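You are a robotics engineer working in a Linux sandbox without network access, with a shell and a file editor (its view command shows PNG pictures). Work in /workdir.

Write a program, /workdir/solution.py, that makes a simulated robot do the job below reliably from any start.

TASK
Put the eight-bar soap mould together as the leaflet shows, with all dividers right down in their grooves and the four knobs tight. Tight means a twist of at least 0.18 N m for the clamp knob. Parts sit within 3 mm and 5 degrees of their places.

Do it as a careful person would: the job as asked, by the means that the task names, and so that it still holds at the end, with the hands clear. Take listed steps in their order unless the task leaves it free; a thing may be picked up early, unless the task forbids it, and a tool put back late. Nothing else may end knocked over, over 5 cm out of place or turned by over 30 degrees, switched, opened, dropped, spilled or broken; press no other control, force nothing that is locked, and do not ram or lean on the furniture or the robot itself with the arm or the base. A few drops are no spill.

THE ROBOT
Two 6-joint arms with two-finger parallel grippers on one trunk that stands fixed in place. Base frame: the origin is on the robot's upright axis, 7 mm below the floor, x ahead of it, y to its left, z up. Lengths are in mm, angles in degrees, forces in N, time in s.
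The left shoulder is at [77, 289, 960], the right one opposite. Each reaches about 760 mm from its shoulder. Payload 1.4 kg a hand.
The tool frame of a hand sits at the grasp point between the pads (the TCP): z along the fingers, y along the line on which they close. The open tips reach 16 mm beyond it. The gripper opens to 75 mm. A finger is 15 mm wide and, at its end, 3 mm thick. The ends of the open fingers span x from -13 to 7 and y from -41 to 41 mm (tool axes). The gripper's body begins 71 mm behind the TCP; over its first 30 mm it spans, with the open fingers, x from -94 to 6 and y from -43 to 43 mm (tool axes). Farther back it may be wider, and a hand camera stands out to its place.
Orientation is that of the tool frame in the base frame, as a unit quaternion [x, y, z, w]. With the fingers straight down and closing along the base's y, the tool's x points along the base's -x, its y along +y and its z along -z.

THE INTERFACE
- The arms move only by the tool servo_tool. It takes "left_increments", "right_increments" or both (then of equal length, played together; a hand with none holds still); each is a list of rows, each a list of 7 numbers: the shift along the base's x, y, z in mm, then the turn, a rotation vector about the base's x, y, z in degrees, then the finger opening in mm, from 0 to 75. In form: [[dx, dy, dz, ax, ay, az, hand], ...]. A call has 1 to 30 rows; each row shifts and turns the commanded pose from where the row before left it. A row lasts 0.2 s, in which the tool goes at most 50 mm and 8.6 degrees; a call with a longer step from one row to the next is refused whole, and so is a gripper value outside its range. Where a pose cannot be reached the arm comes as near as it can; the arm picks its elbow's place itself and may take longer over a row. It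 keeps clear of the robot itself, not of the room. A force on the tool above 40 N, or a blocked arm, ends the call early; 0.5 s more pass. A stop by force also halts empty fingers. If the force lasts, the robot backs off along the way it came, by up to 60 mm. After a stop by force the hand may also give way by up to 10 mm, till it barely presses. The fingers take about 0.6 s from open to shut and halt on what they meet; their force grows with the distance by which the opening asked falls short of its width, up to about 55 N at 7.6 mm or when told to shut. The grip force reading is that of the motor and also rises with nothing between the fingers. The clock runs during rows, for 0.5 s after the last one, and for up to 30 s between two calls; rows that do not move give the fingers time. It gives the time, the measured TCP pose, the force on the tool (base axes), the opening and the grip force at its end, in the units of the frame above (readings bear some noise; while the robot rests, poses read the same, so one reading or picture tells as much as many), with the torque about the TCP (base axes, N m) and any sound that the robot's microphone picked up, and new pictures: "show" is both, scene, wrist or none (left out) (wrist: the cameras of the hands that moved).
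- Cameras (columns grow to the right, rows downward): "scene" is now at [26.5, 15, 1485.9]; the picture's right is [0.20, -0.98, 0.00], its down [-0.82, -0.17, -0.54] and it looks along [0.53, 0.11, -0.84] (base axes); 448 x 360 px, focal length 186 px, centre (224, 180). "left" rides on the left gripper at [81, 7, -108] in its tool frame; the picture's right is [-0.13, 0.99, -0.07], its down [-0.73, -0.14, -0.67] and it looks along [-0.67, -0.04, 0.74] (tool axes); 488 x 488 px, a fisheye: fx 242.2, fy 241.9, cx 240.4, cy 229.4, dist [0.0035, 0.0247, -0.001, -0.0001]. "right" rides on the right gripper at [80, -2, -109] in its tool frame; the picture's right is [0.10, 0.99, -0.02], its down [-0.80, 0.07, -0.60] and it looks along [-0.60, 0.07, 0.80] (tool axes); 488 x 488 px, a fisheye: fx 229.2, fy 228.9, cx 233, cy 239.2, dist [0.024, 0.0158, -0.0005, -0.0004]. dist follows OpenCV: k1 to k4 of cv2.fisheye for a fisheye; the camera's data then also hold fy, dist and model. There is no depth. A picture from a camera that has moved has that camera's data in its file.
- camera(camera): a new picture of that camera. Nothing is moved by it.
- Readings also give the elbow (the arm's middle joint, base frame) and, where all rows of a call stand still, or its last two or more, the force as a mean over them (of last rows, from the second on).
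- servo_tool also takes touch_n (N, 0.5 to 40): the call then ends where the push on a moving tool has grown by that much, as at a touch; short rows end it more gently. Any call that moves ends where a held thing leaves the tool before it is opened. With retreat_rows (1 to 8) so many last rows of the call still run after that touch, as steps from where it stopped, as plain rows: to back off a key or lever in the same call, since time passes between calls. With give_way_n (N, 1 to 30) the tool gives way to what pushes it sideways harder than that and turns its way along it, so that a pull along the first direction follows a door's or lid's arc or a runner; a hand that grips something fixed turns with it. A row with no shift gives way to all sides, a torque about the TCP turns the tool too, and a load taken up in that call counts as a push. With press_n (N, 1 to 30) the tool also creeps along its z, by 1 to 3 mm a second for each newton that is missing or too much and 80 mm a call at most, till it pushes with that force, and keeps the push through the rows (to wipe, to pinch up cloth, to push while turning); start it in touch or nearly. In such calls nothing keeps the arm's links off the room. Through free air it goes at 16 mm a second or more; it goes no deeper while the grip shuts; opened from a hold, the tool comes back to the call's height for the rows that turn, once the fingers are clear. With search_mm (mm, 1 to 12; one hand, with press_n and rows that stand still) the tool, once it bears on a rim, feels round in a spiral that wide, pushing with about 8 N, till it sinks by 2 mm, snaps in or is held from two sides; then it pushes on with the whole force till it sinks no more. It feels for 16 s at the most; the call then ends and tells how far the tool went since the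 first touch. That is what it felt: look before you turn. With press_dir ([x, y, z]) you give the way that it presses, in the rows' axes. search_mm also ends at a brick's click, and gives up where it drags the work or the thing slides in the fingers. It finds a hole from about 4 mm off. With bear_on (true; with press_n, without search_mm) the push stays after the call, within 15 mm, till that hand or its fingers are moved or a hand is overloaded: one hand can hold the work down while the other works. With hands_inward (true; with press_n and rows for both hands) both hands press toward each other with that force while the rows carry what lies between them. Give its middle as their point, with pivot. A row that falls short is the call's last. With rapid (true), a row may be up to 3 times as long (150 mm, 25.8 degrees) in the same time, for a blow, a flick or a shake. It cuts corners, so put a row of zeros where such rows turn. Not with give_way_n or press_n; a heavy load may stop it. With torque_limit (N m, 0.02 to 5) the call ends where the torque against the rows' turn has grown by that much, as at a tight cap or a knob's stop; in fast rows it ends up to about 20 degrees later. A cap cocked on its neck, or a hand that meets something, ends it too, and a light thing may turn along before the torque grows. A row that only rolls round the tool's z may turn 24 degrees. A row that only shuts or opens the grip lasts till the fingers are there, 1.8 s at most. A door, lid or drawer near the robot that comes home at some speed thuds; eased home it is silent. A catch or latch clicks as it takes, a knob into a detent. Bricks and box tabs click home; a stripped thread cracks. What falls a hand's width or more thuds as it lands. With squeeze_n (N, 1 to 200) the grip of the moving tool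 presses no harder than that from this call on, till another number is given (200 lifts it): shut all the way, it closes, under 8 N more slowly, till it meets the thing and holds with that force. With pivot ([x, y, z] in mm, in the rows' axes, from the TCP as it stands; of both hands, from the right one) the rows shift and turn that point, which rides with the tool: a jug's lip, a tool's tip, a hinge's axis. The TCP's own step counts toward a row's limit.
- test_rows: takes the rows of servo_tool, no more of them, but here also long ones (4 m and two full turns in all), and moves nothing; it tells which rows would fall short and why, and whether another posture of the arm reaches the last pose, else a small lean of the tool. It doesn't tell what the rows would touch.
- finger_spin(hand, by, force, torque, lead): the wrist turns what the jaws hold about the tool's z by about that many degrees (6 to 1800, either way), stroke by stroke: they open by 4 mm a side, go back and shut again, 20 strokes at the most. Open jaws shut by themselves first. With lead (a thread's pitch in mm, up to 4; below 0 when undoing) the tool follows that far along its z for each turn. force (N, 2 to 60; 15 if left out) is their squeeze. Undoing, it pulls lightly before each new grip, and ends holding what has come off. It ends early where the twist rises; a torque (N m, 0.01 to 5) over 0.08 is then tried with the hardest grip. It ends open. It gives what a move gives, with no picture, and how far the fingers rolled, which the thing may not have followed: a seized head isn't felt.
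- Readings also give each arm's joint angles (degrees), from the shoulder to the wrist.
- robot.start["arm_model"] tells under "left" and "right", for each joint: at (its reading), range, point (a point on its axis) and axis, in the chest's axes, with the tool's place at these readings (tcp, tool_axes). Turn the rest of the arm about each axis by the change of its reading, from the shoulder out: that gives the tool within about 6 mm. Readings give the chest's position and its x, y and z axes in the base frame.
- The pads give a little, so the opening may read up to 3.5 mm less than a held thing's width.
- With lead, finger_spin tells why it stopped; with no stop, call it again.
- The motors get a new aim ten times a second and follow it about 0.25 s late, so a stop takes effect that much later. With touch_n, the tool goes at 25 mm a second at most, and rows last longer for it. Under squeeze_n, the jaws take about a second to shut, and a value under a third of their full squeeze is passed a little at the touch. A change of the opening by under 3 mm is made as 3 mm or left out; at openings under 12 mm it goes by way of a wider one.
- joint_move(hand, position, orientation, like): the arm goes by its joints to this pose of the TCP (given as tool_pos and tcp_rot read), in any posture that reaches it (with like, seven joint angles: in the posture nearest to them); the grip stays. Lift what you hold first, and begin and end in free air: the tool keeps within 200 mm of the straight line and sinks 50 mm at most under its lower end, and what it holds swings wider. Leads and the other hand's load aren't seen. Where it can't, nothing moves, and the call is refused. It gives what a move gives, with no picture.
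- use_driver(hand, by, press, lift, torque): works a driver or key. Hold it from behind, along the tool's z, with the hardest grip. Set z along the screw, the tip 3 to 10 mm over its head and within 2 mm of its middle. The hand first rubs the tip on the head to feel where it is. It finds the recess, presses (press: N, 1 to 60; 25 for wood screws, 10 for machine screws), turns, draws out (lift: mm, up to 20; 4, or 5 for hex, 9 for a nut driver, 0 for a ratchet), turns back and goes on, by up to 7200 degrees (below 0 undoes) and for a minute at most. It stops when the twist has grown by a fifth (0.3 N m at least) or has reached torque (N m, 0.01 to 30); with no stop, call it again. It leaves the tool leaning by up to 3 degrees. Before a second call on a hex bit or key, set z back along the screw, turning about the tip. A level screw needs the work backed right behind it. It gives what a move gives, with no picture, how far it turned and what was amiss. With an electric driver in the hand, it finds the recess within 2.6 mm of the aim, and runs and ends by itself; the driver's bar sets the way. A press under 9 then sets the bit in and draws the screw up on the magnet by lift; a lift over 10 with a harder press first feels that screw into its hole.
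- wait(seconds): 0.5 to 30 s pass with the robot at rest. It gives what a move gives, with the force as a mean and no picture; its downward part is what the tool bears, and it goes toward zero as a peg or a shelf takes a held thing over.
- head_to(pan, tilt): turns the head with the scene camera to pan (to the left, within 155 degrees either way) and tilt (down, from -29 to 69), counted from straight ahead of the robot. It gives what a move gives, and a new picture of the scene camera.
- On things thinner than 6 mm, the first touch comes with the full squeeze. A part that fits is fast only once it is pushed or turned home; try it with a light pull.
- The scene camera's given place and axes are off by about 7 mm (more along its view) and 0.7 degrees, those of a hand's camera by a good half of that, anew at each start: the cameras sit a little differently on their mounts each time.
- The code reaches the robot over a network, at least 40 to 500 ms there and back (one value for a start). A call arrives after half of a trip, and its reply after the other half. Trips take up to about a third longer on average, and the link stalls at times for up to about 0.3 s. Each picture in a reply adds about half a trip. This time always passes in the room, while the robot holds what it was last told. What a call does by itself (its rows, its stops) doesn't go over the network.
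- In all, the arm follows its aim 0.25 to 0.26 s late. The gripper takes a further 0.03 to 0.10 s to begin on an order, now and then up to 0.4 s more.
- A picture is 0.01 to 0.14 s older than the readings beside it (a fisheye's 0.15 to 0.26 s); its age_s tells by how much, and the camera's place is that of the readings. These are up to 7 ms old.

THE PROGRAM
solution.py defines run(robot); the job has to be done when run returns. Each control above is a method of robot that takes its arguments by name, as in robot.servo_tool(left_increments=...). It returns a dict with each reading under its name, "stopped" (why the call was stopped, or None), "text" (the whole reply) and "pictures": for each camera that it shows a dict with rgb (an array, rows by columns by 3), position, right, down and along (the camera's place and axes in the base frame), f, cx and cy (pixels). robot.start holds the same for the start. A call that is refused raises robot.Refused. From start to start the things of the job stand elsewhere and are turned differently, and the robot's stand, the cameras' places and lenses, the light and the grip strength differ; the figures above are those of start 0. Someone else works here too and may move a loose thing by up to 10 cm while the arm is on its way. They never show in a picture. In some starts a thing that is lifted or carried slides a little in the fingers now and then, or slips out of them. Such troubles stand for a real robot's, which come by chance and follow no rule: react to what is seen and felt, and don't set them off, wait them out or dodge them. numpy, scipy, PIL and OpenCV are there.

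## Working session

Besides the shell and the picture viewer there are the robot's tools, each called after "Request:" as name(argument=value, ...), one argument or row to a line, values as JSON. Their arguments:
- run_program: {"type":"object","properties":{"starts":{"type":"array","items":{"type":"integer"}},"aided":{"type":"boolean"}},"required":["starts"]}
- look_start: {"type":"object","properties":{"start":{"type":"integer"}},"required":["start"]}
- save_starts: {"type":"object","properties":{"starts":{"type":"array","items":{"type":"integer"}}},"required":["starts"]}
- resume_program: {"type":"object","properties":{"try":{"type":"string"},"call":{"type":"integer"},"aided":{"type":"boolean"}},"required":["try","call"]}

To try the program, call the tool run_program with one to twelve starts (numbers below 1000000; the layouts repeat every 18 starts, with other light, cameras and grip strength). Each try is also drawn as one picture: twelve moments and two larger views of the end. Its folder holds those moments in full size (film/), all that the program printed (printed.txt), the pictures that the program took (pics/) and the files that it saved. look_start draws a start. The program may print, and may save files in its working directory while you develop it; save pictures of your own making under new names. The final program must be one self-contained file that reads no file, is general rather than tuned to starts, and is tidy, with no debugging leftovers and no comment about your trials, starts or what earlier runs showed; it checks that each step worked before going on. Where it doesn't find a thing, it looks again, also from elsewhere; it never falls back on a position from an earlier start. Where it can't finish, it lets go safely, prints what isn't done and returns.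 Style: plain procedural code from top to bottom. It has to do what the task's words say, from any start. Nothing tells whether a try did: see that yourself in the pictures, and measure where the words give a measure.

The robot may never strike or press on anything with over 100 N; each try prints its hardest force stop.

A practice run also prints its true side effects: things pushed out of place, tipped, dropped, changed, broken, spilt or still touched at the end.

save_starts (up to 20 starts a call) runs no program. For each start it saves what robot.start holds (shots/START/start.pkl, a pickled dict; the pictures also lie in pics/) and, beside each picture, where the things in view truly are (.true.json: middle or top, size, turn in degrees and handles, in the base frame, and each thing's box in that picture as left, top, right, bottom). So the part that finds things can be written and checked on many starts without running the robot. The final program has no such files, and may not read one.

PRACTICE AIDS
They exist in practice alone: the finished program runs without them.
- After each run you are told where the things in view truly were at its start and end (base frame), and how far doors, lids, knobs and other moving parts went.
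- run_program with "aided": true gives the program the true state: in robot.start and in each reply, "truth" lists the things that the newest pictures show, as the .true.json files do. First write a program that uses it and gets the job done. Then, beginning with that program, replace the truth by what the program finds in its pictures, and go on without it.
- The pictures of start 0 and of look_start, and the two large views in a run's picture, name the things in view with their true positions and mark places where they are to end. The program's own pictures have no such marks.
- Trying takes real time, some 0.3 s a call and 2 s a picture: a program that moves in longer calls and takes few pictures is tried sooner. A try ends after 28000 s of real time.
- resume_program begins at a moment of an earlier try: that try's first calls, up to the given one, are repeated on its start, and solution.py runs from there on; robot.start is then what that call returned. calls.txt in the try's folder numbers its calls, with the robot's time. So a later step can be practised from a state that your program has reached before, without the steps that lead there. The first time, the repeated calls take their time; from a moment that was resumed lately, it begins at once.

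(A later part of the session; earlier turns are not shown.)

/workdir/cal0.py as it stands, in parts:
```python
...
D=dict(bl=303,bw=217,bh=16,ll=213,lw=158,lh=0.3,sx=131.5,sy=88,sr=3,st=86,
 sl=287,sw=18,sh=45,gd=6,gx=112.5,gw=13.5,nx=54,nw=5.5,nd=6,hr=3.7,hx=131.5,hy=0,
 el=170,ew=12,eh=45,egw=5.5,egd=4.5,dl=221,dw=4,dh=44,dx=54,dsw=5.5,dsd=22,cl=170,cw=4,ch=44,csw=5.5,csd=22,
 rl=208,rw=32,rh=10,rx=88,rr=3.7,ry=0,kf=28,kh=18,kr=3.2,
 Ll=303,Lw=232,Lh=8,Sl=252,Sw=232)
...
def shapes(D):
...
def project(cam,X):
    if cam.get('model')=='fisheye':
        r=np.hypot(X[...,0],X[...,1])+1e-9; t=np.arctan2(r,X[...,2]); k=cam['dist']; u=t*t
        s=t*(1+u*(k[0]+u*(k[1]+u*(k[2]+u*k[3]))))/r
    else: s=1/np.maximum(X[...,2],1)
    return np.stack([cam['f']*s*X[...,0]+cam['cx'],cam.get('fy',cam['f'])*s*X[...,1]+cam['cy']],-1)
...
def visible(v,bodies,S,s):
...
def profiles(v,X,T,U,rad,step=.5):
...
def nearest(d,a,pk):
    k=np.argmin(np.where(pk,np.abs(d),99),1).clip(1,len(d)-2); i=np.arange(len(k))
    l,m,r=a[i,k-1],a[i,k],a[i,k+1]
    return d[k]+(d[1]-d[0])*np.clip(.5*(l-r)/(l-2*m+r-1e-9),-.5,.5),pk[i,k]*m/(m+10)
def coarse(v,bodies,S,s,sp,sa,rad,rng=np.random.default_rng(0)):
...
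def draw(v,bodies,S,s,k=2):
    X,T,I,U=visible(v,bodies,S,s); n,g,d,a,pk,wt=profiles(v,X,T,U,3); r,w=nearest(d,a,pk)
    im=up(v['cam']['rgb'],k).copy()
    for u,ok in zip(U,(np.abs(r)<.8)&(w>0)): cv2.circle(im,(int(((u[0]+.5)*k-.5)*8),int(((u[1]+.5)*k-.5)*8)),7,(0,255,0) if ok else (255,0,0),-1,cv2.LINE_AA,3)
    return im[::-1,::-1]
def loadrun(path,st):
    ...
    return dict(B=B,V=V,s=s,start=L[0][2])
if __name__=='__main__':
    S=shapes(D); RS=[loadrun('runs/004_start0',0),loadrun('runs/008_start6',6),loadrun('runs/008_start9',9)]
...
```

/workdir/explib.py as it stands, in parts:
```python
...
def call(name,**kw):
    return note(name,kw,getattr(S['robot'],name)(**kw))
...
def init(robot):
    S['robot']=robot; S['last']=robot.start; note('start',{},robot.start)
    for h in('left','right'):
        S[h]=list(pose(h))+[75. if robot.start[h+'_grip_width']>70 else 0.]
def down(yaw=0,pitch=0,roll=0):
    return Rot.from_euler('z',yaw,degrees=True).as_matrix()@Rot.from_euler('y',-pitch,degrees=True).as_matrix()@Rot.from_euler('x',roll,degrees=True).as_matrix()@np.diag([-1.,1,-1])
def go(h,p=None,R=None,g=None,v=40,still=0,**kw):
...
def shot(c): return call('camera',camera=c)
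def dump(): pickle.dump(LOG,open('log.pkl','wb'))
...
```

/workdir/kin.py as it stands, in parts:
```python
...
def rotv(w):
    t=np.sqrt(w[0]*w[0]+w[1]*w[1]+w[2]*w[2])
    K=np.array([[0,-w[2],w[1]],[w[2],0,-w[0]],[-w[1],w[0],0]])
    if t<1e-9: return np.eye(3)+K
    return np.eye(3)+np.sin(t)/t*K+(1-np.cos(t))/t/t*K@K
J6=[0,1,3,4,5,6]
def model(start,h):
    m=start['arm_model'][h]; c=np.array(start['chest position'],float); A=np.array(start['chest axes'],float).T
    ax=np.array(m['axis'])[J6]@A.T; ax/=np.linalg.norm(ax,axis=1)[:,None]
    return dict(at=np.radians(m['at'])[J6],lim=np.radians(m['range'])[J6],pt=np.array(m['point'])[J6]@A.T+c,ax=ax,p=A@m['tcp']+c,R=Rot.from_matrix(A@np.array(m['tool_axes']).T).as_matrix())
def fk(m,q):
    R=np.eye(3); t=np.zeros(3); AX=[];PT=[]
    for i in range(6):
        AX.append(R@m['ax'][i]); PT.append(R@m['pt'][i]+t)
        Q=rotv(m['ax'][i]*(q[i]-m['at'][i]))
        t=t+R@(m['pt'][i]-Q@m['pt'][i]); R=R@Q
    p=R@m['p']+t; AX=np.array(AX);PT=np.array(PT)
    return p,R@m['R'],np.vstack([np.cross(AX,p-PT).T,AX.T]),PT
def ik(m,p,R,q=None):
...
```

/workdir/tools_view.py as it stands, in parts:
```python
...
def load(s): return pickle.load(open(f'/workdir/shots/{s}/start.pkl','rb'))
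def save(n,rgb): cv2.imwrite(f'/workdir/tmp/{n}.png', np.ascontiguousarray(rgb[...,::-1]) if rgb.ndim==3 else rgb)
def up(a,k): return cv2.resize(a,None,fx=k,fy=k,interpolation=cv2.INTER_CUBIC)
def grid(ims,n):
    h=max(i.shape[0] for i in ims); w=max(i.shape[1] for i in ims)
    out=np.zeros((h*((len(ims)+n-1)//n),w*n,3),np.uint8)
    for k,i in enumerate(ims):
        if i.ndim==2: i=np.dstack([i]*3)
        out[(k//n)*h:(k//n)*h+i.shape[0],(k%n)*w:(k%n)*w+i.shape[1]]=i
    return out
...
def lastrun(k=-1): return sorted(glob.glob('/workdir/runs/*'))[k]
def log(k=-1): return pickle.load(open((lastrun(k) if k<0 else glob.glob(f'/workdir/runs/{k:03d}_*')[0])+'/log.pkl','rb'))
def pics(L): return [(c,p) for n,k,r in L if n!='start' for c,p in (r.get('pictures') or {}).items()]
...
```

View /workdir/tmp/a.png

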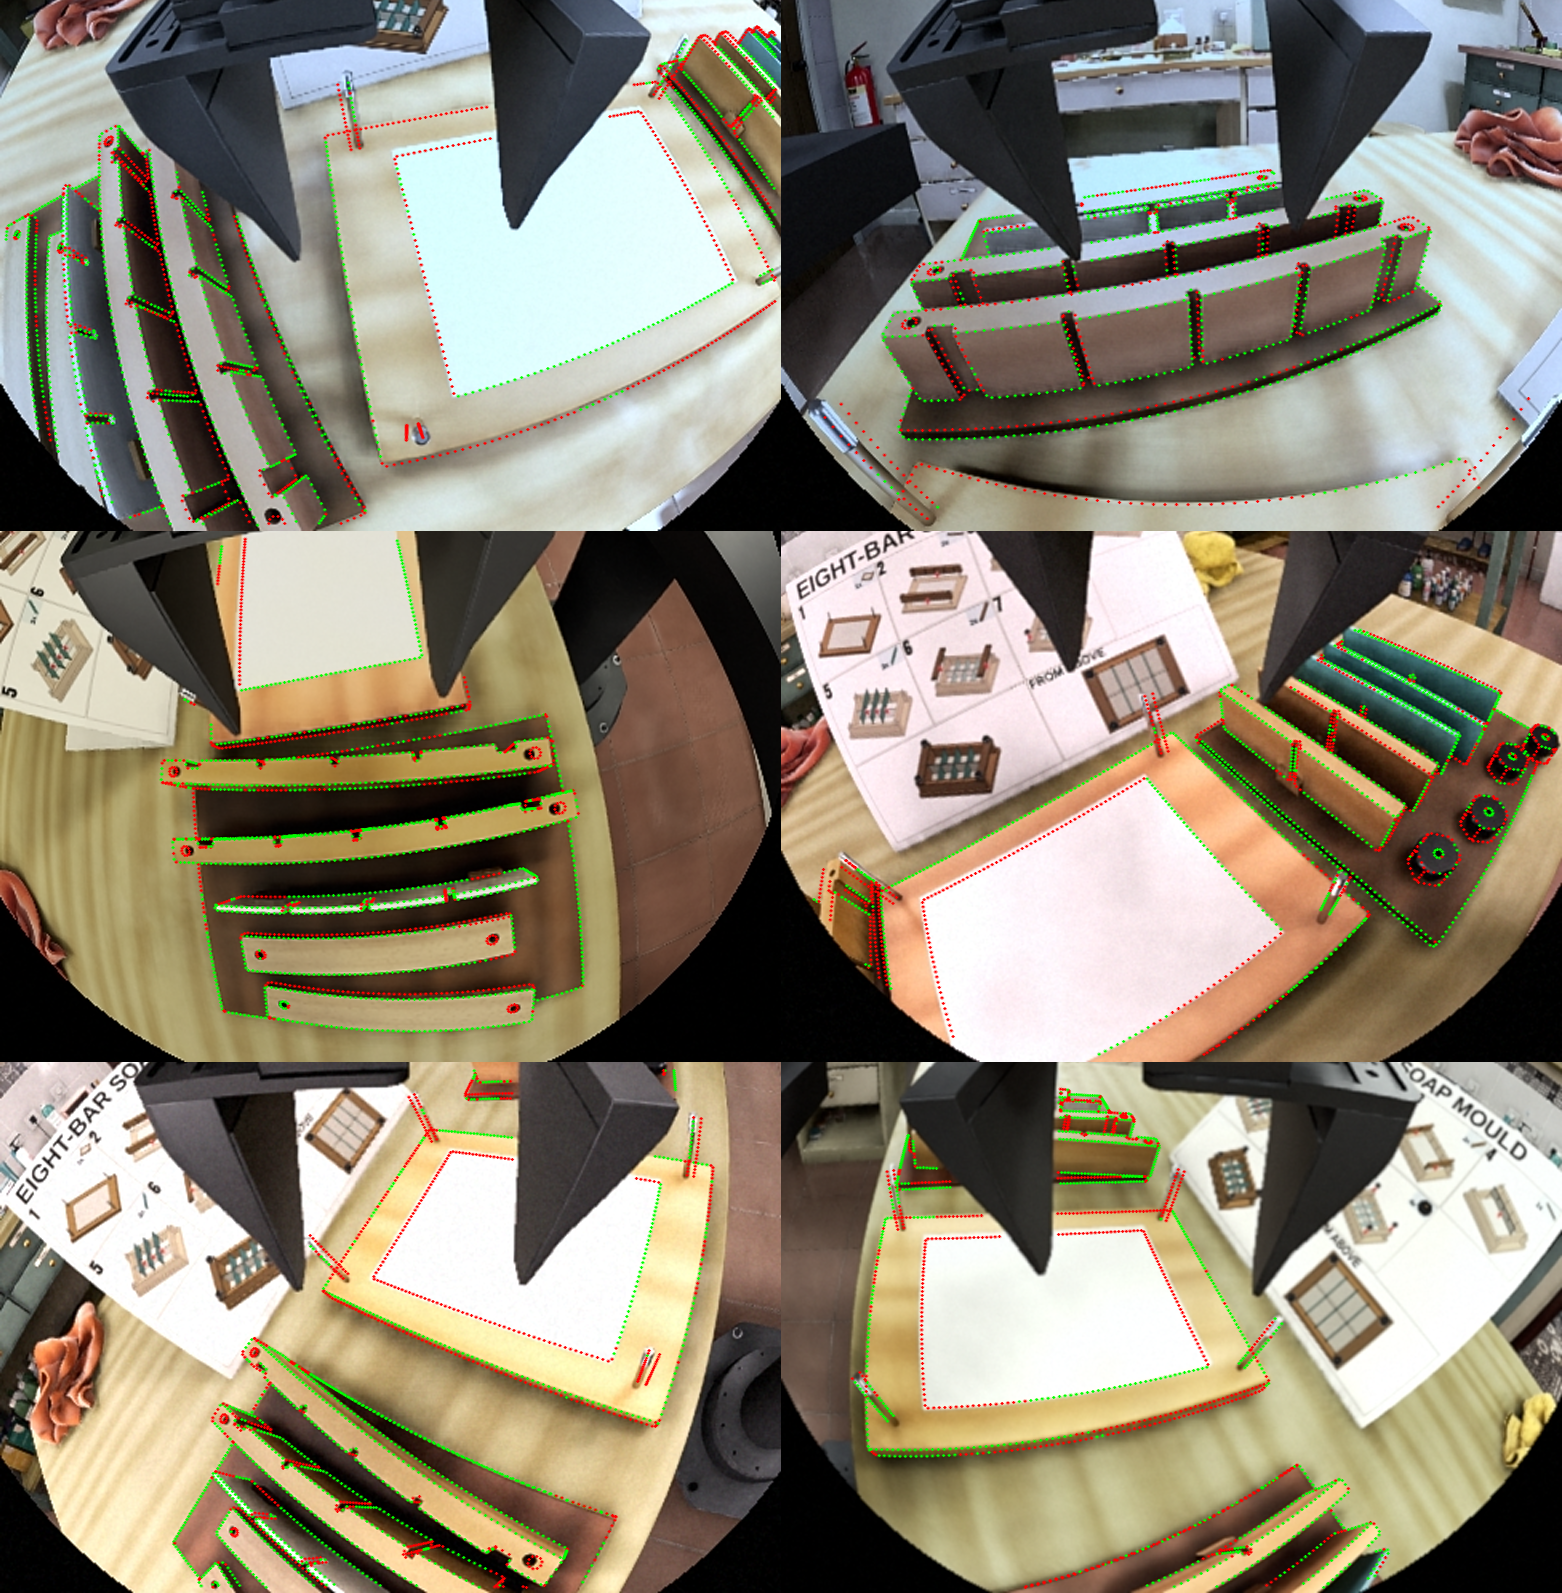

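```bash
cd /workdir; cat > cal1.py <<'E'
from cal0 import *
import scipy.sparse as sp
np.set_printoptions(precision=2,suppress=True,linewidth=200)
RS=pickle.load(open('tmp/rs.pkl','rb')); K=list(D); D0=dict(D)
for Rn in RS:
    Rn['s0']=Rn['s']
def adjust(sigs,intr=False):
  for sig in sigs:
    S=shapes(D); dS=[{n:(e[0]-S[n][0])/.01 for n,e in shapes({**D,k:D[k]+.01}).items()} for k in K]
    dS={n:np.stack([d[n] for d in dS],-1) for n in S}
    N=len(K)
    for Rn in RS: Rn['o']=N; N+=9+6*len(Rn['B'])+6*len(Rn['V'])
    H=np.zeros((N,N)); y=np.zeros(N); res=[]
    def prior(i,e,s): H[i,i]+=1/np.square(s); y[i]+=e/np.square(s)
    prior(np.arange(len(K)),np.array([D0[k]-D[k] for k in K]),2)
    for Rn in RS:
        o=Rn['o']; B=Rn['B']; s=Rn['s']; prior(o,Rn['s0']-s,1e-6 if Rn is RS[0] else .002); prior(o+1+np.arange(8),0,1 if intr else 1e-4)
        for i,b in enumerate(B): prior(o+9+6*i+np.arange(6),np.r_[b['p0']-b['p'],Rot.from_matrix(b['R0']@b['R'].T).as_rotvec()],np.r_[.1,.1,.1,1e-4,1e-4,.003])
        for j,v in enumerate(Rn['V']):
            X,T,I,U=visible(v,B,S,s); n,g,d,a,pk,wt=profiles(v,X,T,U,max(3,sig*3)); r,w=nearest(d,a,pk)
            w=w*wt/(1+(r/sig)**2)**2/.5**2; res.append(r[w>.2]); v['q']=np.mean((np.abs(r)<.8)&(w>0))
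            J=np.zeros((len(X),len(K)+9+6*len(B)+6)); J[:,-6:]=-np.c_[g,np.cross(X-v['c'],g)]
            uc=U-[v['cam']['cx'],v['cam']['cy']]
            J[:,len(K)+1+4*(v['h']=='right')+np.arange(4)]=np.c_[n,n*uc/v['cam']['f']]
            for i,b in enumerate(B):
                m=I[:,0]==i; e=dS[b['name']][I[m,1]]; nn=np.cross(T[m],X[m]-v['c']); nn/=np.linalg.norm(nn,axis=1)[:,None]
                J[m,:len(K)]=s*(np.einsum('ni,nik->nk',g[m]@b['R'],e[:,:3])+(nn*g[m]).sum(1)[:,None]*e[:,6])
                J[m,len(K)]=((X[m]-b['p'])*g[m]).sum(1)/s; J[m,len(K)+9+6*i:len(K)+15+6*i]=np.c_[g[m],np.cross(X[m]-b['p'],g[m])]
            ix=np.r_[np.arange(len(K)),o+np.arange(9+6*len(B)),o+9+6*len(B)+6*j+np.arange(6)]
            H[np.ix_(ix,ix)]+=J.T@(J*w[:,None]); y[ix]+=J.T@(w*r); prior(ix[-6:],0,np.r_[5,5,5,.02,.02,.02])
    x=np.linalg.solve(H,y)*1.3
    for i,k in enumerate(K): D[k]+=x[i]
    for Rn in RS:
        o=Rn['o']; Rn['s']+=x[o]; di=x[o+1:o+9].reshape(2,4); o+=9; Rn['di']=Rn.get('di',0)+di
        for b in Rn['B']: b['p']=b['p']+x[o:o+3]; b['R']=rotv(x[o+3:o+6])@b['R']; o+=6
        for v in Rn['V']:
            v['c']=v['c']+x[o:o+3]; v['R']=rotv(x[o+3:o+6])@v['R']; o+=6
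            for k,e in zip(('cx','cy','f','fy'),di[int(v['h']=='right')]): v['cam'][k]+=e
  print(sig,np.median(np.abs(np.concatenate(res))))
  sd=np.sqrt(np.diag(np.linalg.inv(H))); print(' '.join(f'{k}={D[k]:.2f}' +(f'({sd[i]:.1f})' if sd[i]>.15 else '') for i,k in enumerate(K)))
adjust([3]*5+[2]*4+[1.2]*4+[.8]*5)
for Rn in RS: print(Rn['s'],Rn['s0'],np.array([v['q'] for v in Rn['V']]))
pickle.dump((D,RS),open('tmp/rs2.pkl','wb'))
S=shapes(D)
def crop(Rn,k,X,w=40,z=5):
    v=Rn['V'][k]; u=project(v['cam'],(np.array(X)-v['c'])@v['R']).astype(int).clip(w,487-w); im=draw(v,Rn['B'],S,Rn['s'],z)[::-1,::-1]
    return (255*(im[(u[1]-w)*z:(u[1]+w)*z,(u[0]-w)*z:(u[0]+w)*z][::-1,::-1]/255)**.7).astype(np.uint8)
R=RS[0]
save('a',grid([crop(R,13,[515,-62,800]),crop(R,12,[357,-353,764]),crop(R,11,[373,-281,764]),crop(R,13,[308,-156,757]),crop(R,7,[300,265,790]),crop(R,4,[290,305,790]),crop(R,13,[476,-158,780]),crop(R,8,[391,385,780])],4))
adjust([.8]*4,True); print([Rn['di'] for Rn in RS])
E
time python3 cal1.py
```

```text
0.8 0.15607407906959989
bl=301.42 bw=215.73 bh=17.83 ll=214.46 lw=161.99 lh=1.53 sx=128.25 sy=89.85 sr=2.85 st=86.00(2.0) sl=286.32 sw=18.17 sh=44.74 gd=5.03 gx=113.13 gw=13.47 nx=54.56 nw=5.27 nd=5.09 hr=3.69 hx=128.24 hy=-0.01 el=169.93 ew=12.20 eh=44.41 egw=4.91 egd=4.06 dl=220.49 dw=4.23 dh=43.57 dx=54.66 dsw=5.59 dsd=22.65 cl=169.57 cw=4.32 ch=43.20 csw=6.24(0.2) csd=22.66(0.3) rl=207.61 rw=32.15 rh=9.49 rx=89.78 rr=3.65 ry=0.00 kf=29.52 kh=16.99 kr=3.05 Ll=303.03 Lw=232.23 Lh=6.60 Sl=252.30 Sw=231.76
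0.9999999998665616 1.0 [0.81 0.76 0.8  0.78 0.76 0.83 0.73 0.83 0.69 0.71 0.71 0.65 0.65 0.72]
1.0519923101955713 1.0528052805280528 [0.79 0.7  0.83 0.76 0.81 0.78 0.74 0.71 0.86 0.81 0.76 0.82 0.77 0.74 0.75 0.76 0.73 0.66 0.65 0.71 0.75 0.74 0.74 0.69 0.7  0.73 0.71 0.67 0.77 0.68 0.69 0.7  0.72 0.7  0.7  0.7  0.63 0.72]
1.0008212334532398 1.0 [0.8  0.72 0.83 0.74 0.81 0.79 0.75 0.72 0.73 0.75 0.77 0.76 0.8  0.74 0.72 0.76 0.69 0.65 0.74 0.68 0.73 0.72 0.71 0.73 0.74 0.71 0.73 0.68 0.76 0.63 0.71 0.66 0.85 0.66 0.63 0.64 0.51 0.65]
0.8 0.1525368984006441
bl=301.47 bw=215.78 bh=17.78 ll=214.49 lw=162.03 lh=1.52 sx=128.24 sy=89.86 sr=2.86 st=86.00(2.0) sl=286.35 sw=18.17 sh=44.76 gd=5.02 gx=113.13 gw=13.49 nx=54.56 nw=5.27 nd=5.09 hr=3.69 hx=128.25 hy=-0.01 el=169.89 ew=12.20 eh=44.41 egw=4.91 egd=4.05 dl=220.49 dw=4.23 dh=43.61 dx=54.65 dsw=5.59 dsd=22.65 cl=169.57 cw=4.31 ch=43.22 csw=6.34(0.2) csd=22.68(0.3) rl=207.65 rw=32.17 rh=9.59 rx=89.80 rr=3.65 ry=0.01 kf=29.56 kh=17.06 kr=3.05 Ll=303.15 Lw=232.35 Lh=6.65 Sl=252.30 Sw=231.89
[array([[-0.38, -0.33,  0.05, -0.2 ],
       [ 0.59, -0.03, -0.19, -0.38]]), array([[ 1.33, -0.72, -0.27, -0.4 ],
       [-0.57, -0.89, -0.26, -0.49]]), array([[ 1.38, -0.66, -0.2 , -0.47],
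       [ 0.88, -0.06, -0.66, -0.87]])]
real	1m46.111s
user	3m5.222s
sys	0m2.581s
```

View /workdir/tmp/a.png

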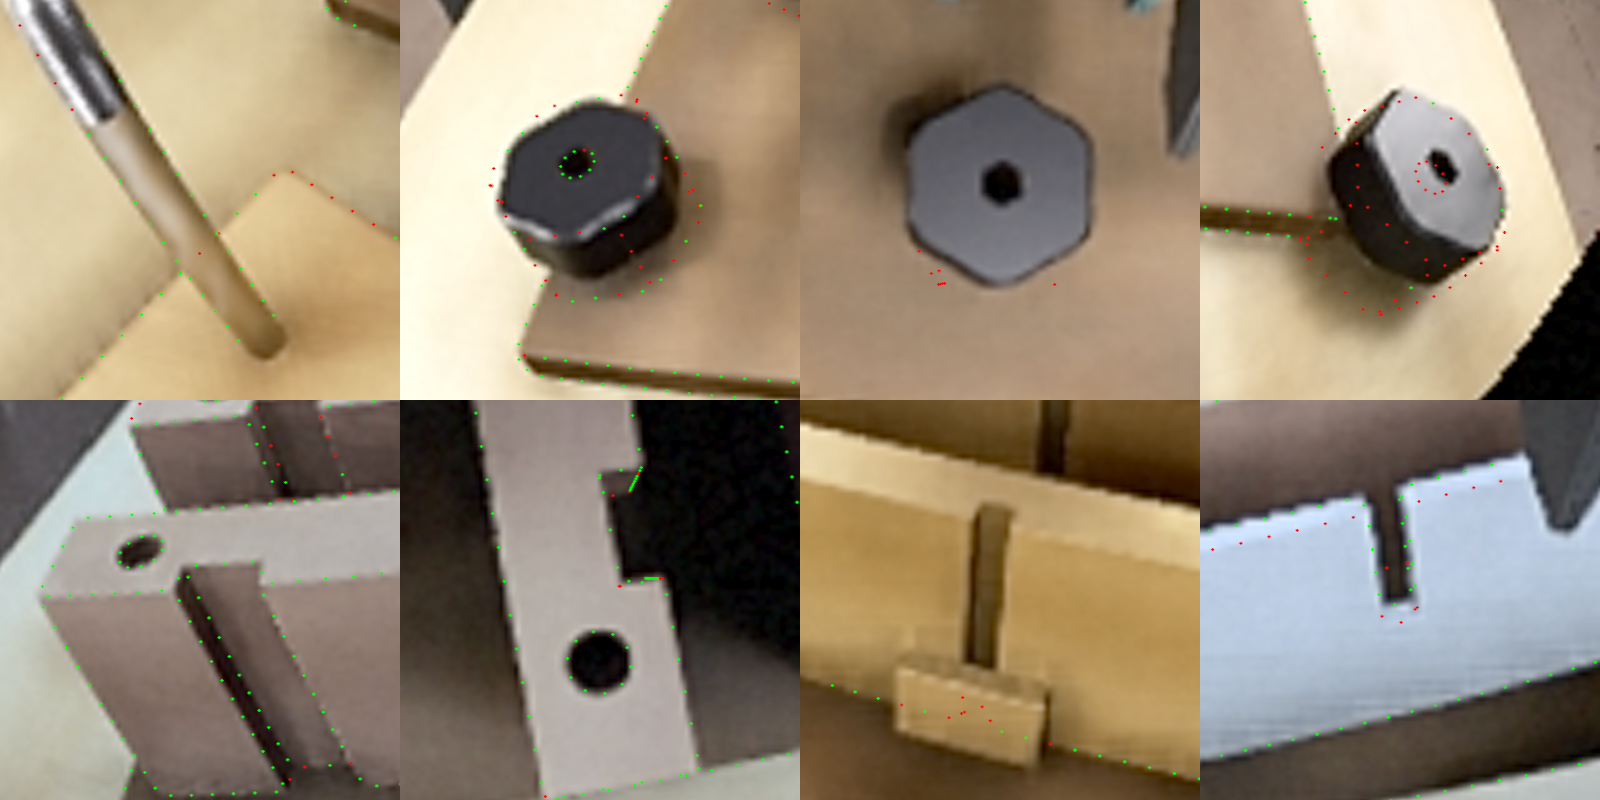

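```bash
cd /workdir
cat > cal2.py <<'E'
from cal0 import *
from scipy.optimize import least_squares
np.set_printoptions(precision=2,suppress=True,linewidth=200)
D,RS=pickle.load(open('tmp/rs2.pkl','rb'))
def grav(m,q):
    p,R,J,PT=fk(m,q); AX=J[3:].T
    ms=[(1,(PT[1]+PT[2])/2,1.47),(2,(PT[2]+PT[3])/2,1.0),(3,PT[4],.47),(4,PT[5],.4),(5,p-R[:,2]*100-R[:,0]*44,.9)]
    return np.array([sum(np.cross(c-PT[i],[0,0,-9.81*w])@AX[i]/1000 for k,c,w in ms if k>=i) for i in range(6)])
for Rn in RS[1:]:
  for h in('left','right'):
    m=model(Rn['start'],h); V=[v for v in Rn['V'] if v['h']==h][:15]
    Q=[];C=[];G=[];Dr=[]
    for v in V:
        p=np.array(v['r'][h+'_tool_pos']);R=Rot.from_quat(v['r'][h+'_tcp_rot']).as_matrix(); C.append((R.T@(v['c0']-p),R.T@v['R0']))
    cp=np.mean([c[0] for c in C],0); cR=Rot.from_matrix([c[1] for c in C]).mean().as_matrix()
    for v in V:
        R=v['R0']@cR.T; q=ik(m,v['c0']-R@cp,R,np.radians(v['r'][h+'_joint angles'])[J6])[0]; Q.append(q);G.append(grav(m,q)); Dr.append(np.sign(q-np.radians(v['prev'][h+'_joint angles'])[J6]))
    print(h,'mount spread',np.std([c[0] for c in C],0),'grav',np.mean(G,0),np.std(G,0))
    def f(x,use):
        E=[]
        for v,q,g,d in zip(V,Q,G,Dr):
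            p,R,J,_=fk(m,q+np.radians(x[:6]*use[0]+x[12:18]*g*use[1]+x[18:24]*np.tanh(g/.05)*use[2]+x[24:30]*d*use[3]))
            p=p+x[30:33]*use[4]
            Rt=v['R']@(rotv(np.radians(x[9:12]*use[0]))@cR).T; pt=v['c']-Rt@(cp+x[6:9]*use[0])
            E.append(np.r_[pt-p,Rot.from_matrix(Rt@R.T).as_rotvec(degrees=True)])
        return np.array(E)
    for use in([0]*5,[1,0,0,0,0],[1,1,0,0,0],[1,1,1,0,0],[1,1,1,1,0],[1,1,1,1,1]):
        sg=np.r_[[3]*6,[4]*3,[.5]*3,[.3]*3,[1]*3,[.5]*12,[3]*3]
        x=least_squares(lambda x:np.r_[(f(x,use)/[.4,.4,.4,.15,.15,.15]).ravel(),x/sg],np.zeros(33)).x
        print(use,np.sqrt((f(x,use)**2).mean(0)))
        if use in([1,1,1,1,0],): print('   off',x[:6],'cam',x[6:12],'\n   sag',x[12:18],'gplay',x[18:24],'dplay',x[24:30])
E
time python3 cal2.py
```

```text
left mount spread [0.1  0.1  0.15] grav [ 0.   10.23  6.32  0.93  0.   -0.  ] [0.   0.81 0.27 0.32 0.14 0.  ]
[0, 0, 0, 0, 0] [2.07 1.81 1.81 0.43 1.14 1.78]
[1, 0, 0, 0, 0] [0.62 0.72 0.85 0.24 0.14 0.22]
[1, 1, 0, 0, 0] [0.62 0.71 0.67 0.23 0.15 0.21]
[1, 1, 1, 0, 0] [0.61 0.7  0.66 0.22 0.15 0.2 ]
[1, 1, 1, 1, 0] [0.31 0.4  0.65 0.2  0.15 0.1 ]
   off [ 0.03 -1.54  1.92 -1.78 -0.37 -1.91] cam [-0.47  1.33 -2.98 -0.11 -0.09 -0.02] 
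   sag [-0.    0.1  -0.09  0.21  0.17  0.  ] gplay [-0.   -0.04  0.05 -0.05 -0.    0.01] dplay [-0.13 -0.01  0.    0.02 -0.08 -0.03]
[1, 1, 1, 1, 1] [0.24 0.27 0.6  0.18 0.13 0.06]
right mount spread [0.21 0.16 0.18] grav [ 0.    9.9   6.24  0.81  0.04 -0.  ] [0.   2.24 0.2  0.24 0.15 0.  ]
[0, 0, 0, 0, 0] [1.9  2.11 4.45 3.88 1.81 4.15]
[1, 0, 0, 0, 0] [1.67 1.1  1.27 0.37 0.34 0.26]
[1, 1, 0, 0, 0] [1.48 1.05 0.76 0.29 0.35 0.23]
[1, 1, 1, 0, 0] [1.48 1.02 0.75 0.29 0.35 0.23]
[1, 1, 1, 1, 0] [1.5  0.89 0.73 0.27 0.33 0.12]
   off [-1.51 -1.97  0.14 -0.74 -2.8   3.79] cam [-1.28 -0.84  4.22 -0.34 -0.11  0.18] 
   sag [-0.    0.11  0.23 -0.14 -0.64  0.  ] gplay [ 0.   -0.05  0.   -0.02  0.19  0.01] dplay [-0.03 -0.19 -0.22 -0.11 -0.07 -0.16]
[1, 1, 1, 1, 1] [0.39 0.34 0.71 0.19 0.15 0.06]
left mount spread [0.2  0.38 0.15] grav [ 0.    8.35  6.19  0.92  0.   -0.  ] [0.   1.03 0.24 0.33 0.15 0.  ]
[0, 0, 0, 0, 0] [1.96 2.73 0.77 0.66 1.31 0.33]
[1, 0, 0, 0, 0] [1.42 2.31 0.71 0.2  0.18 0.18]
[1, 1, 0, 0, 0] [1.17 2.31 0.35 0.17 0.16 0.18]
[1, 1, 1, 0, 0] [1.12 2.24 0.35 0.16 0.17 0.18]
[1, 1, 1, 1, 0] [0.62 1.3  0.31 0.22 0.17 0.24]
   off [-0.13  0.87 -2.21  1.09  0.1  -0.44] cam [-4.11  0.01  0.15 -0.02 -0.02  0.04] 
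   sag [-0.   -0.05  0.24  0.66 -0.98 -0.01] gplay [ 0.    0.02 -0.06  0.03  0.07 -0.06] dplay [-0.32 -0.02  0.01  0.02 -0.2  -0.  ]
[1, 1, 1, 1, 1] [0.28 0.58 0.29 0.15 0.15 0.13]
right mount spread [0.15 0.2  0.15] grav [ 0.   11.62  6.39  0.94  0.02 -0.  ] [0.   1.52 0.22 0.24 0.14 0.  ]
[0, 0, 0, 0, 0] [3.6  5.62 3.2  0.97 2.74 1.33]
[1, 0, 0, 0, 0] [1.13 1.35 1.2  0.24 0.36 0.26]
[1, 1, 0, 0, 0] [0.93 1.33 0.55 0.22 0.3  0.24]
[1, 1, 1, 0, 0] [0.93 1.33 0.55 0.22 0.3  0.24]
[1, 1, 1, 1, 0] [0.97 1.18 0.53 0.24 0.29 0.16]
   off [ 0.95 -2.54  1.93 -2.15  1.19 -1.27] cam [-5.21 -1.73  0.33  0.37 -0.72  0.09] 
   sag [-0.    0.13  0.03 -0.3   0.53 -0.01] gplay [ 0.   -0.07  0.05 -0.06 -0.06 -0.03] dplay [-0.04 -0.16 -0.2  -0.03 -0.12 -0.09]
[1, 1, 1, 1, 1] [0.4  0.43 0.49 0.12 0.11 0.11]
real	0m22.561s
user	0m21.737s
sys	0m0.834s
```

```bash
cd /workdir
cat > cal3.py <<'E'
from cal0 import *
D,RS=pickle.load(open('tmp/rs2.pkl','rb'))
V=RS[2]['V']
def gr(v,x0,y0,w,h,z):
    im=(255*(up(v['cam']['rgb'][y0:y0+h,x0:x0+w],z)/255)**.55).astype(np.uint8)
    for x in range((x0+19)//20*20,x0+w,20):
        cv2.putText(im,str(x),(int((x-x0+.5)*z)-10,10),0,.35,(255,255,0))
        for y in range((y0+19)//20*20,y0+h,20): cv2.circle(im,(int((x-x0+.5)*z),int((y-y0+.5)*z)),1,(255,255,0),-1); cv2.putText(im,str(y),(0,int((y-y0+.5)*z)),0,.35,(255,255,0))
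    return im
if __name__=='__main__':
    print([(i,v['h'],v['r']['left_grip_width']) for i,v in enumerate(V)][27:])
    save('a',grid([gr(V[i],20,100,450,300,2) for i in (28,29,36,33,30,35)],2))
E
python3 cal3.py
```

```text
[(27, 'right', 75.0), (28, 'left', 75.0), (29, 'right', 75.0), (30, 'left', 19.9), (31, 'right', 19.9), (32, 'left', 74.6), (33, 'right', 74.6), (34, 'left', 39.8), (35, 'right', 39.8), (36, 'left', 0.0), (37, 'right', 0.0)]
```

View /workdir/tmp/a.png

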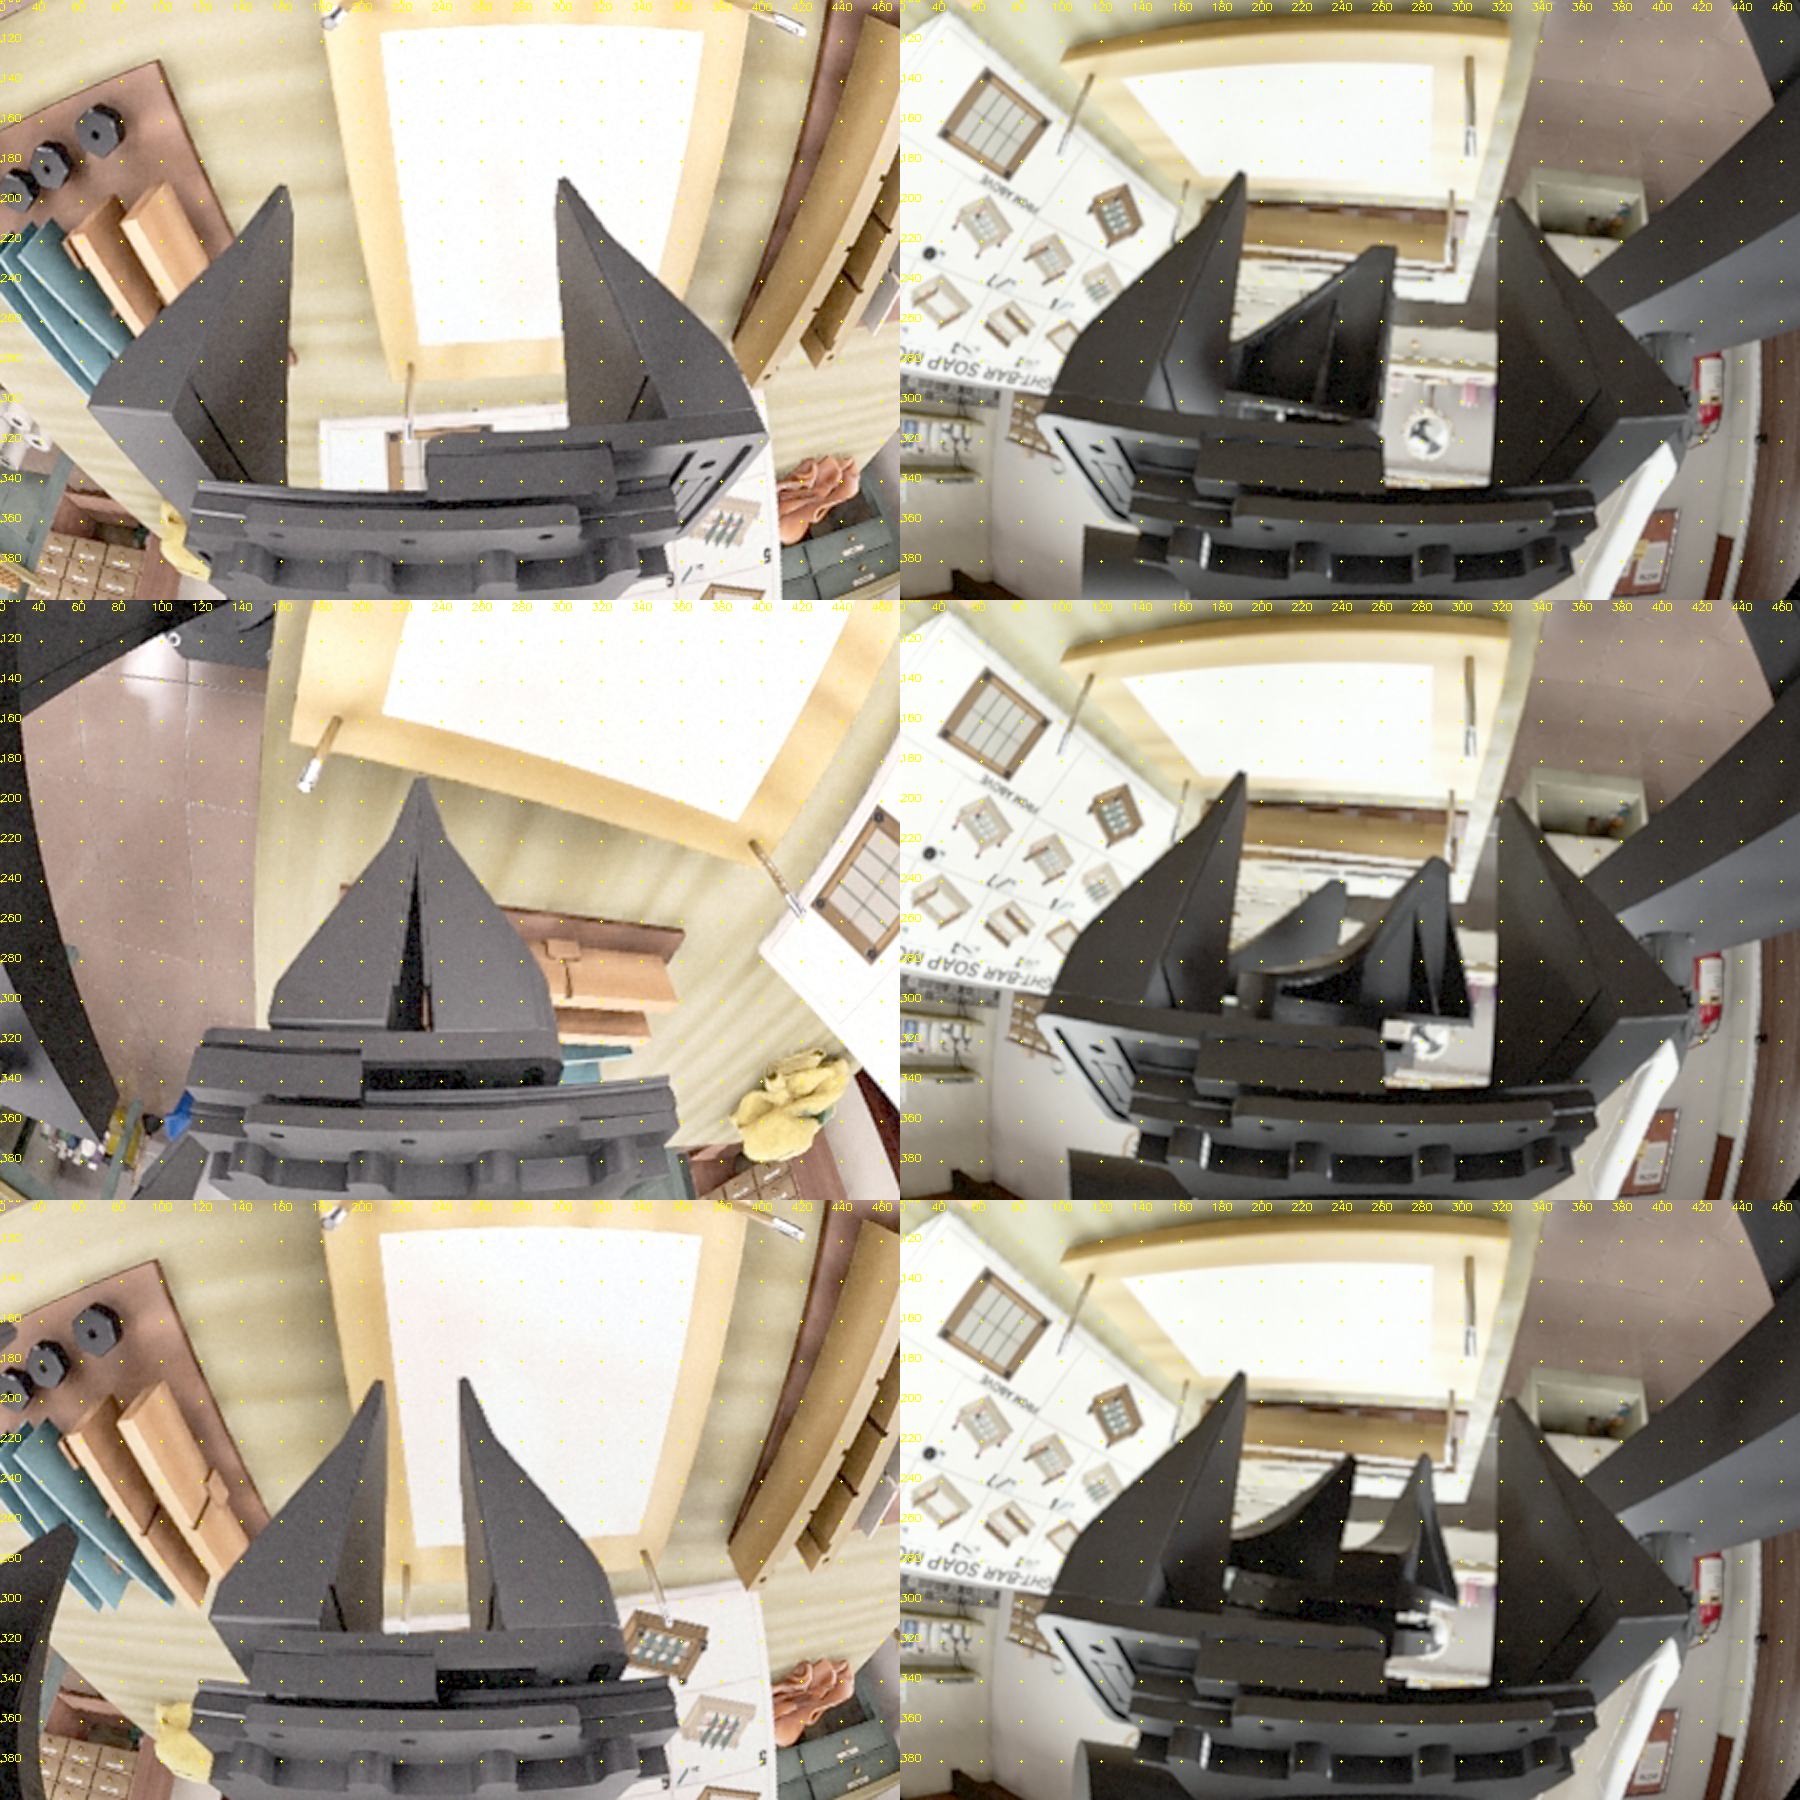

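```bash
cd /workdir; cat kin.py explib.py > solution.py; cat >> solution.py <<'E'
def run(robot):
    init(robot)
    M={h:model(robot.start,h) for h in('left','right')}
    T=robot.start['truth']; B=[t for t in T if t['name']=='mould base'][0]; b=np.array(B['centre']); s=B['size'][0]/303
    def g2(h,p,R,g=None,**kw):
        q,mg=ik(M[h],np.array(p,float),R)
        if mg.min()<1: print('skip',p,mg); return
        return go(h,p,R,g,**kw)
    try:
        g2('left',[340,250,930],down(0,0)); g2('right',[340,-300,930],down(0,0))
        g2('left',[340,100,860],down(0,0),0,still=3); shot('left')
        g2('right',[350,-80,1010],down(85,35),still=2); shot('right')
        g2('right',[350,-60,1100],down(85,50),still=2); shot('right')
        g2('left',[340,100,860],down(60,0),still=2); shot('left'); shot('right')
        g2('right',[340,-300,930],down(0,0))
        p=b+rotv(np.radians([0,0,B['yaw']]))@np.array([-128.6,-90,0])*s; print(p)
        g2('left',[p[0],p[1],870],down(0,0),30,still=2); shot('left')
        g2('left',[p[0],p[1],795],down(0,0),v=20,still=2); shot('left')
        go('left',g=0,still=3,squeeze_n=25); shot('left')
        for k in range(4): go('left',S['left'][0]+[-25,0,0],v=6)
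        shot('left'); go('left',g=30,still=3); go('left',S['left'][0]+[0,0,100]); shot('left')
        call('head_to',pan=5,tilt=60)
    finally: dump()
E
```

```text
(no output)
```

Request:
run_program(
  starts=[17],
  aided=true,
)

```text
start 17: the program ran to its end; ended at 37 s after 27 calls; force stops 0; side effects: none; picture: runs/009_start17/film.png
truly, at the start (base frame, mm): mould base middle [540.0, 152.0, 781.0], turned -81.0 degrees; grooved side middle [455.0, 459.0, 769.0], turned -180.0 degrees; clamp bar middle [465.0, 591.0, 752.0], turned 90.0 degrees; grooved side middle [453.0, 415.0, 769.0], turned -179.0 degrees; clamp bar middle [477.0, 536.0, 752.0], turned 96.0 degrees; long divider middle [472.0, 490.0, 768.0], turned 179.0 degrees; end board middle [509.0, -51.0, 769.0], turned 105.0 degrees; end board middle [519.0, -90.0, 769.0], turned 105.0 degrees; cross divider middle [520.0, -115.0, 768.0], turned -164.0 degrees; cross divider middle [539.0, -168.0, 768.0], turned -165.0 degrees; cross divider middle [549.0, -207.0, 768.0], turned -165.0 degrees; clamp knob middle [374.0, -67.0, 756.0], turned -156.0 degrees; clamp knob middle [407.0, -154.0, 756.0], turned -52.0 degrees; clamp knob middle [423.0, -203.0, 756.0], turned -119.0 degrees; clamp knob middle [396.0, -223.0, 752.0], turned 169.0 degrees; long parts board middle [465.0, 504.0, 751.0], turned -90.0 degrees
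truly, at the end (base frame, mm): mould base middle [500.0, 166.0, 781.0], turned -71.0 degrees; grooved side middle [455.0, 459.0, 769.0], turned -180.0 degrees; clamp bar middle [465.0, 591.0, 752.0], turned 90.0 degrees; grooved side middle [453.0, 415.0, 769.0], turned -179.0 degrees; clamp bar middle [477.0, 536.0, 752.0], turned 96.0 degrees; long divider middle [472.0, 490.0, 768.0], turned 179.0 degrees; end board middle [509.0, -51.0, 769.0], turned 105.0 degrees; end board middle [519.0, -90.0, 769.0], turned 105.0 degrees; cross divider middle [520.0, -115.0, 768.0], turned -164.0 degrees; cross divider middle [539.0, -168.0, 768.0], turned -165.0 degrees; cross divider middle [549.0, -207.0, 768.0], turned -165.0 degrees; clamp knob middle [374.0, -67.0, 756.0], turned -156.0 degrees; clamp knob middle [407.0, -154.0, 756.0], turned -52.0 degrees; clamp knob middle [423.0, -203.0, 756.0], turned -119.0 degrees; clamp knob middle [396.0, -223.0, 752.0], turned 169.0 degrees; short parts board middle [501.0, -135.0, 751.0], turned -75.0 degrees
left t 2.0 cmd [340. 250. 930.] err [-2.7  3.4  1.1] [ 0.11  0.34 -0.11] F [-4.0, 1.8, -1.0] [0.0, -0.02, -0.02] g 75.0 0.1 None
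right t 3.6 cmd [ 340. -300.  930.] err [-4.4 -1.4 -0.8] [-0.34  0.92  0.23] F [-2.6, -0.6, 0.3] [-0.01, 0.02, 0.06] g 75.0 0.1 None
left t 5.9 cmd [340. 100. 860.] err [-0.7  1.6  3.8] [-0.34  0.   -0.34] F [-2.2, 2.1, 0.0] [0.0, 0.01, -0.01] g 0.0 36.8 None
right t 9.5 cmd [ 350.  -80. 1010.] err [-0.9 -4.2 -0.2] [-0.41  0.1  -0.67] F [-1.3, -1.4, -1.4] [-0.03, -0.05, -0.04] g 75.0 0.0 None
right t 11.3 cmd [ 350.  -60. 1100.] err [ 1.7  2.  -4.7] [-0.88  0.38  0.24] F [0.4, 1.2, -1.1] [-0.04, -0.04, -0.04] g 75.0 0.0 None
left t 14.2 cmd [340. 100. 860.] err [-2.  -0.6 -3.4] [ 0.31  0.84 -0.57] F [1.6, -0.5, -0.3] [0.01, 0.03, -0.03] g 0.0 36.8 None
right t 17.8 cmd [ 340. -300.  930.] err [0.9 1.  2.3] [ 0.46 -1.03  0.69] F [1.0, 0.7, 0.6] [0.04, 0.01, 0.02] g 75.0 0.1 None
[438.90545273 256.73752762 781.        ]
left t 20.5 cmd [438.9 256.7 870. ] err [ 0.6 -3.4  1. ] [ 0.11 -0.46 -0.11] F [-2.4, 0.4, -0.7] [0.01, -0.01, 0.03] g 30.0 0.0 None
left t 22.5 cmd [438.9 256.7 795. ] err [ 0.9 -1.8  3.7] [ 0.11 -0.34  0.  ] F [0.6, 0.0, 0.9] [-0.01, 0.08, 0.03] g 30.0 0.0 None
left t 25.4 cmd [438.9 256.7 795. ] err [ 0.9 -2.2  3.8] [-0.69 -0.34  0.11] F [-1.2, 0.8, -0.1] [-0.32, -0.04, 0.03] g 5.5 23.4 None
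left t 27.2 cmd [413.9 256.7 795. ] err [23.3 -2.4  4.5] [-1.26 -4.81  0.  ] F [6.5, 0.8, 3.6] [-0.27, 0.13, -0.05] g 5.5 22.5 None
left t 28.8 cmd [388.9 256.7 795. ] err [36.5 -4.4  3.2] [-1.72 -7.57  0.23] F [6.1, 0.2, 3.1] [-0.23, 0.02, -0.03] g 5.5 23.1 None
left t 30.5 cmd [363.9 256.7 795. ] err [35.7 -7.5 -0.7] [-2.06 -7.34  0.11] F [6.8, -1.1, -0.5] [-0.12, -0.11, -0.01] g 5.5 22.5 None
left t 32.1 cmd [338.9 256.7 795. ] err [32.3 -7.4 -3.1] [-2.06 -6.65  0.  ] F [7.3, -2.6, 0.5] [-0.06, -0.04, -0.04] g 5.2 21.9 None
left t 34.0 cmd [338.9 256.7 795. ] err [ 6.4 -2.8 -1.8] [-0.92 -0.69  0.11] F [2.4, -0.1, 0.0] [-0.07, -0.06, 0.0] g 30.2 0.0 None
left t 35.2 cmd [338.9 256.7 895. ] err [-3.2 -1.3 -5.8] [-0.57  1.26  0.11] F [-0.5, -0.2, -1.8] [-0.04, -0.08, 0.0] g 30.2 0.1 None
```

```bash
cd /workdir; cat > cal3.py <<'E'
from cal0 import *
from tools_view import *
D,RS=pickle.load(open('tmp/rs2.pkl','rb')); S=shapes(D)
Rn=loadrun(lastrun(),17); V=Rn['V']
for v in V[:5]:
    v['mask']=v['cam']['rgb'].max(2)>-1; v['mask'][300:]=False
    coarse(v,Rn['B'],S,Rn['s'],6,.04,40); coarse(v,Rn['B'],S,Rn['s'],4,.015,16); coarse(v,Rn['B'],S,Rn['s'],2,.006,8)
def tool(v):
    h=v['h']; p=np.array(v['r'][h+'_tool_pos']);R=Rot.from_quat(v['r'][h+'_tcp_rot']).as_matrix(); A=v['R']@v['R0'].T
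    return v['c']+A@(p-v['c0']),A@R
def plane(v,pR,f,a0,a1,b0,b1,z,st):
    a,b=np.meshgrid(np.arange(a0,a1,1/z),np.arange(b0,b1,1/z)); X=np.stack(f(a,b),-1)@pR[1].T+pR[0]
    U=project(v['cam'],(X-v['c'])@v['R']).astype(np.float32); im=(255*(cv2.remap(v['cam']['rgb'],U[...,0],U[...,1],cv2.INTER_CUBIC)/255)**.6).astype(np.uint8)
    for x in range(a0,a1,st):
        cv2.putText(im,str(x),(int((x-a0)*z)-10,10),0,.35,(255,0,0))
        for y in range(b0,b1,st): cv2.circle(im,(int((x-a0)*z),int((y-b0)*z)),1,(255,0,0),-1); cv2.putText(im,str(y),(0,int((y-b0)*z)),0,.35,(255,0,0))
    return im
W=RS[2]['V']; p,R=tool(W[30]); p=p-R@[-4.1,0,0.15]
save('a',grid([plane(V[1],tool(V[0]),lambda a,b:(a,0*a,b),-140,140,-220,40,2.4,20),plane(V[2],tool(V[0]),lambda a,b:(a,0*a,b),-160,180,-340,40,1.7,20),plane(V[4],tool(V[3]),lambda a,b:(0*a,a,b),-160,160,-340,40,1.7,20),plane(W[30],(p,R),lambda a,b:(0*a+6.5,a,b),-50,50,-80,30,6,10),up(V[7]['cam']['rgb'][::-1,::-1],1.3),up(pics(log())[-1][1]['rgb'],1.5)],3))
E
python3 cal3.py
```

```text
Traceback (most recent call last):
  File "/workdir/cal3.py", line 4, in <module>
    Rn=loadrun(lastrun(),17); V=Rn['V']
  File "/workdir/cal0.py", line 128, in loadrun
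    A=np.array([v['cam']['rgb'].max(2) for v in V if v['h']==h and v['r'][h+'_grip_width']>74]); m=(np.percentile(A,80,axis=0)<130).astype(np.uint8); m[330:]=1
                                                                                                    ~~~~~~~~~~~~~^^^^^^^^^^^^^
IndexError: index -1 is out of bounds for axis 0 with size 0
```

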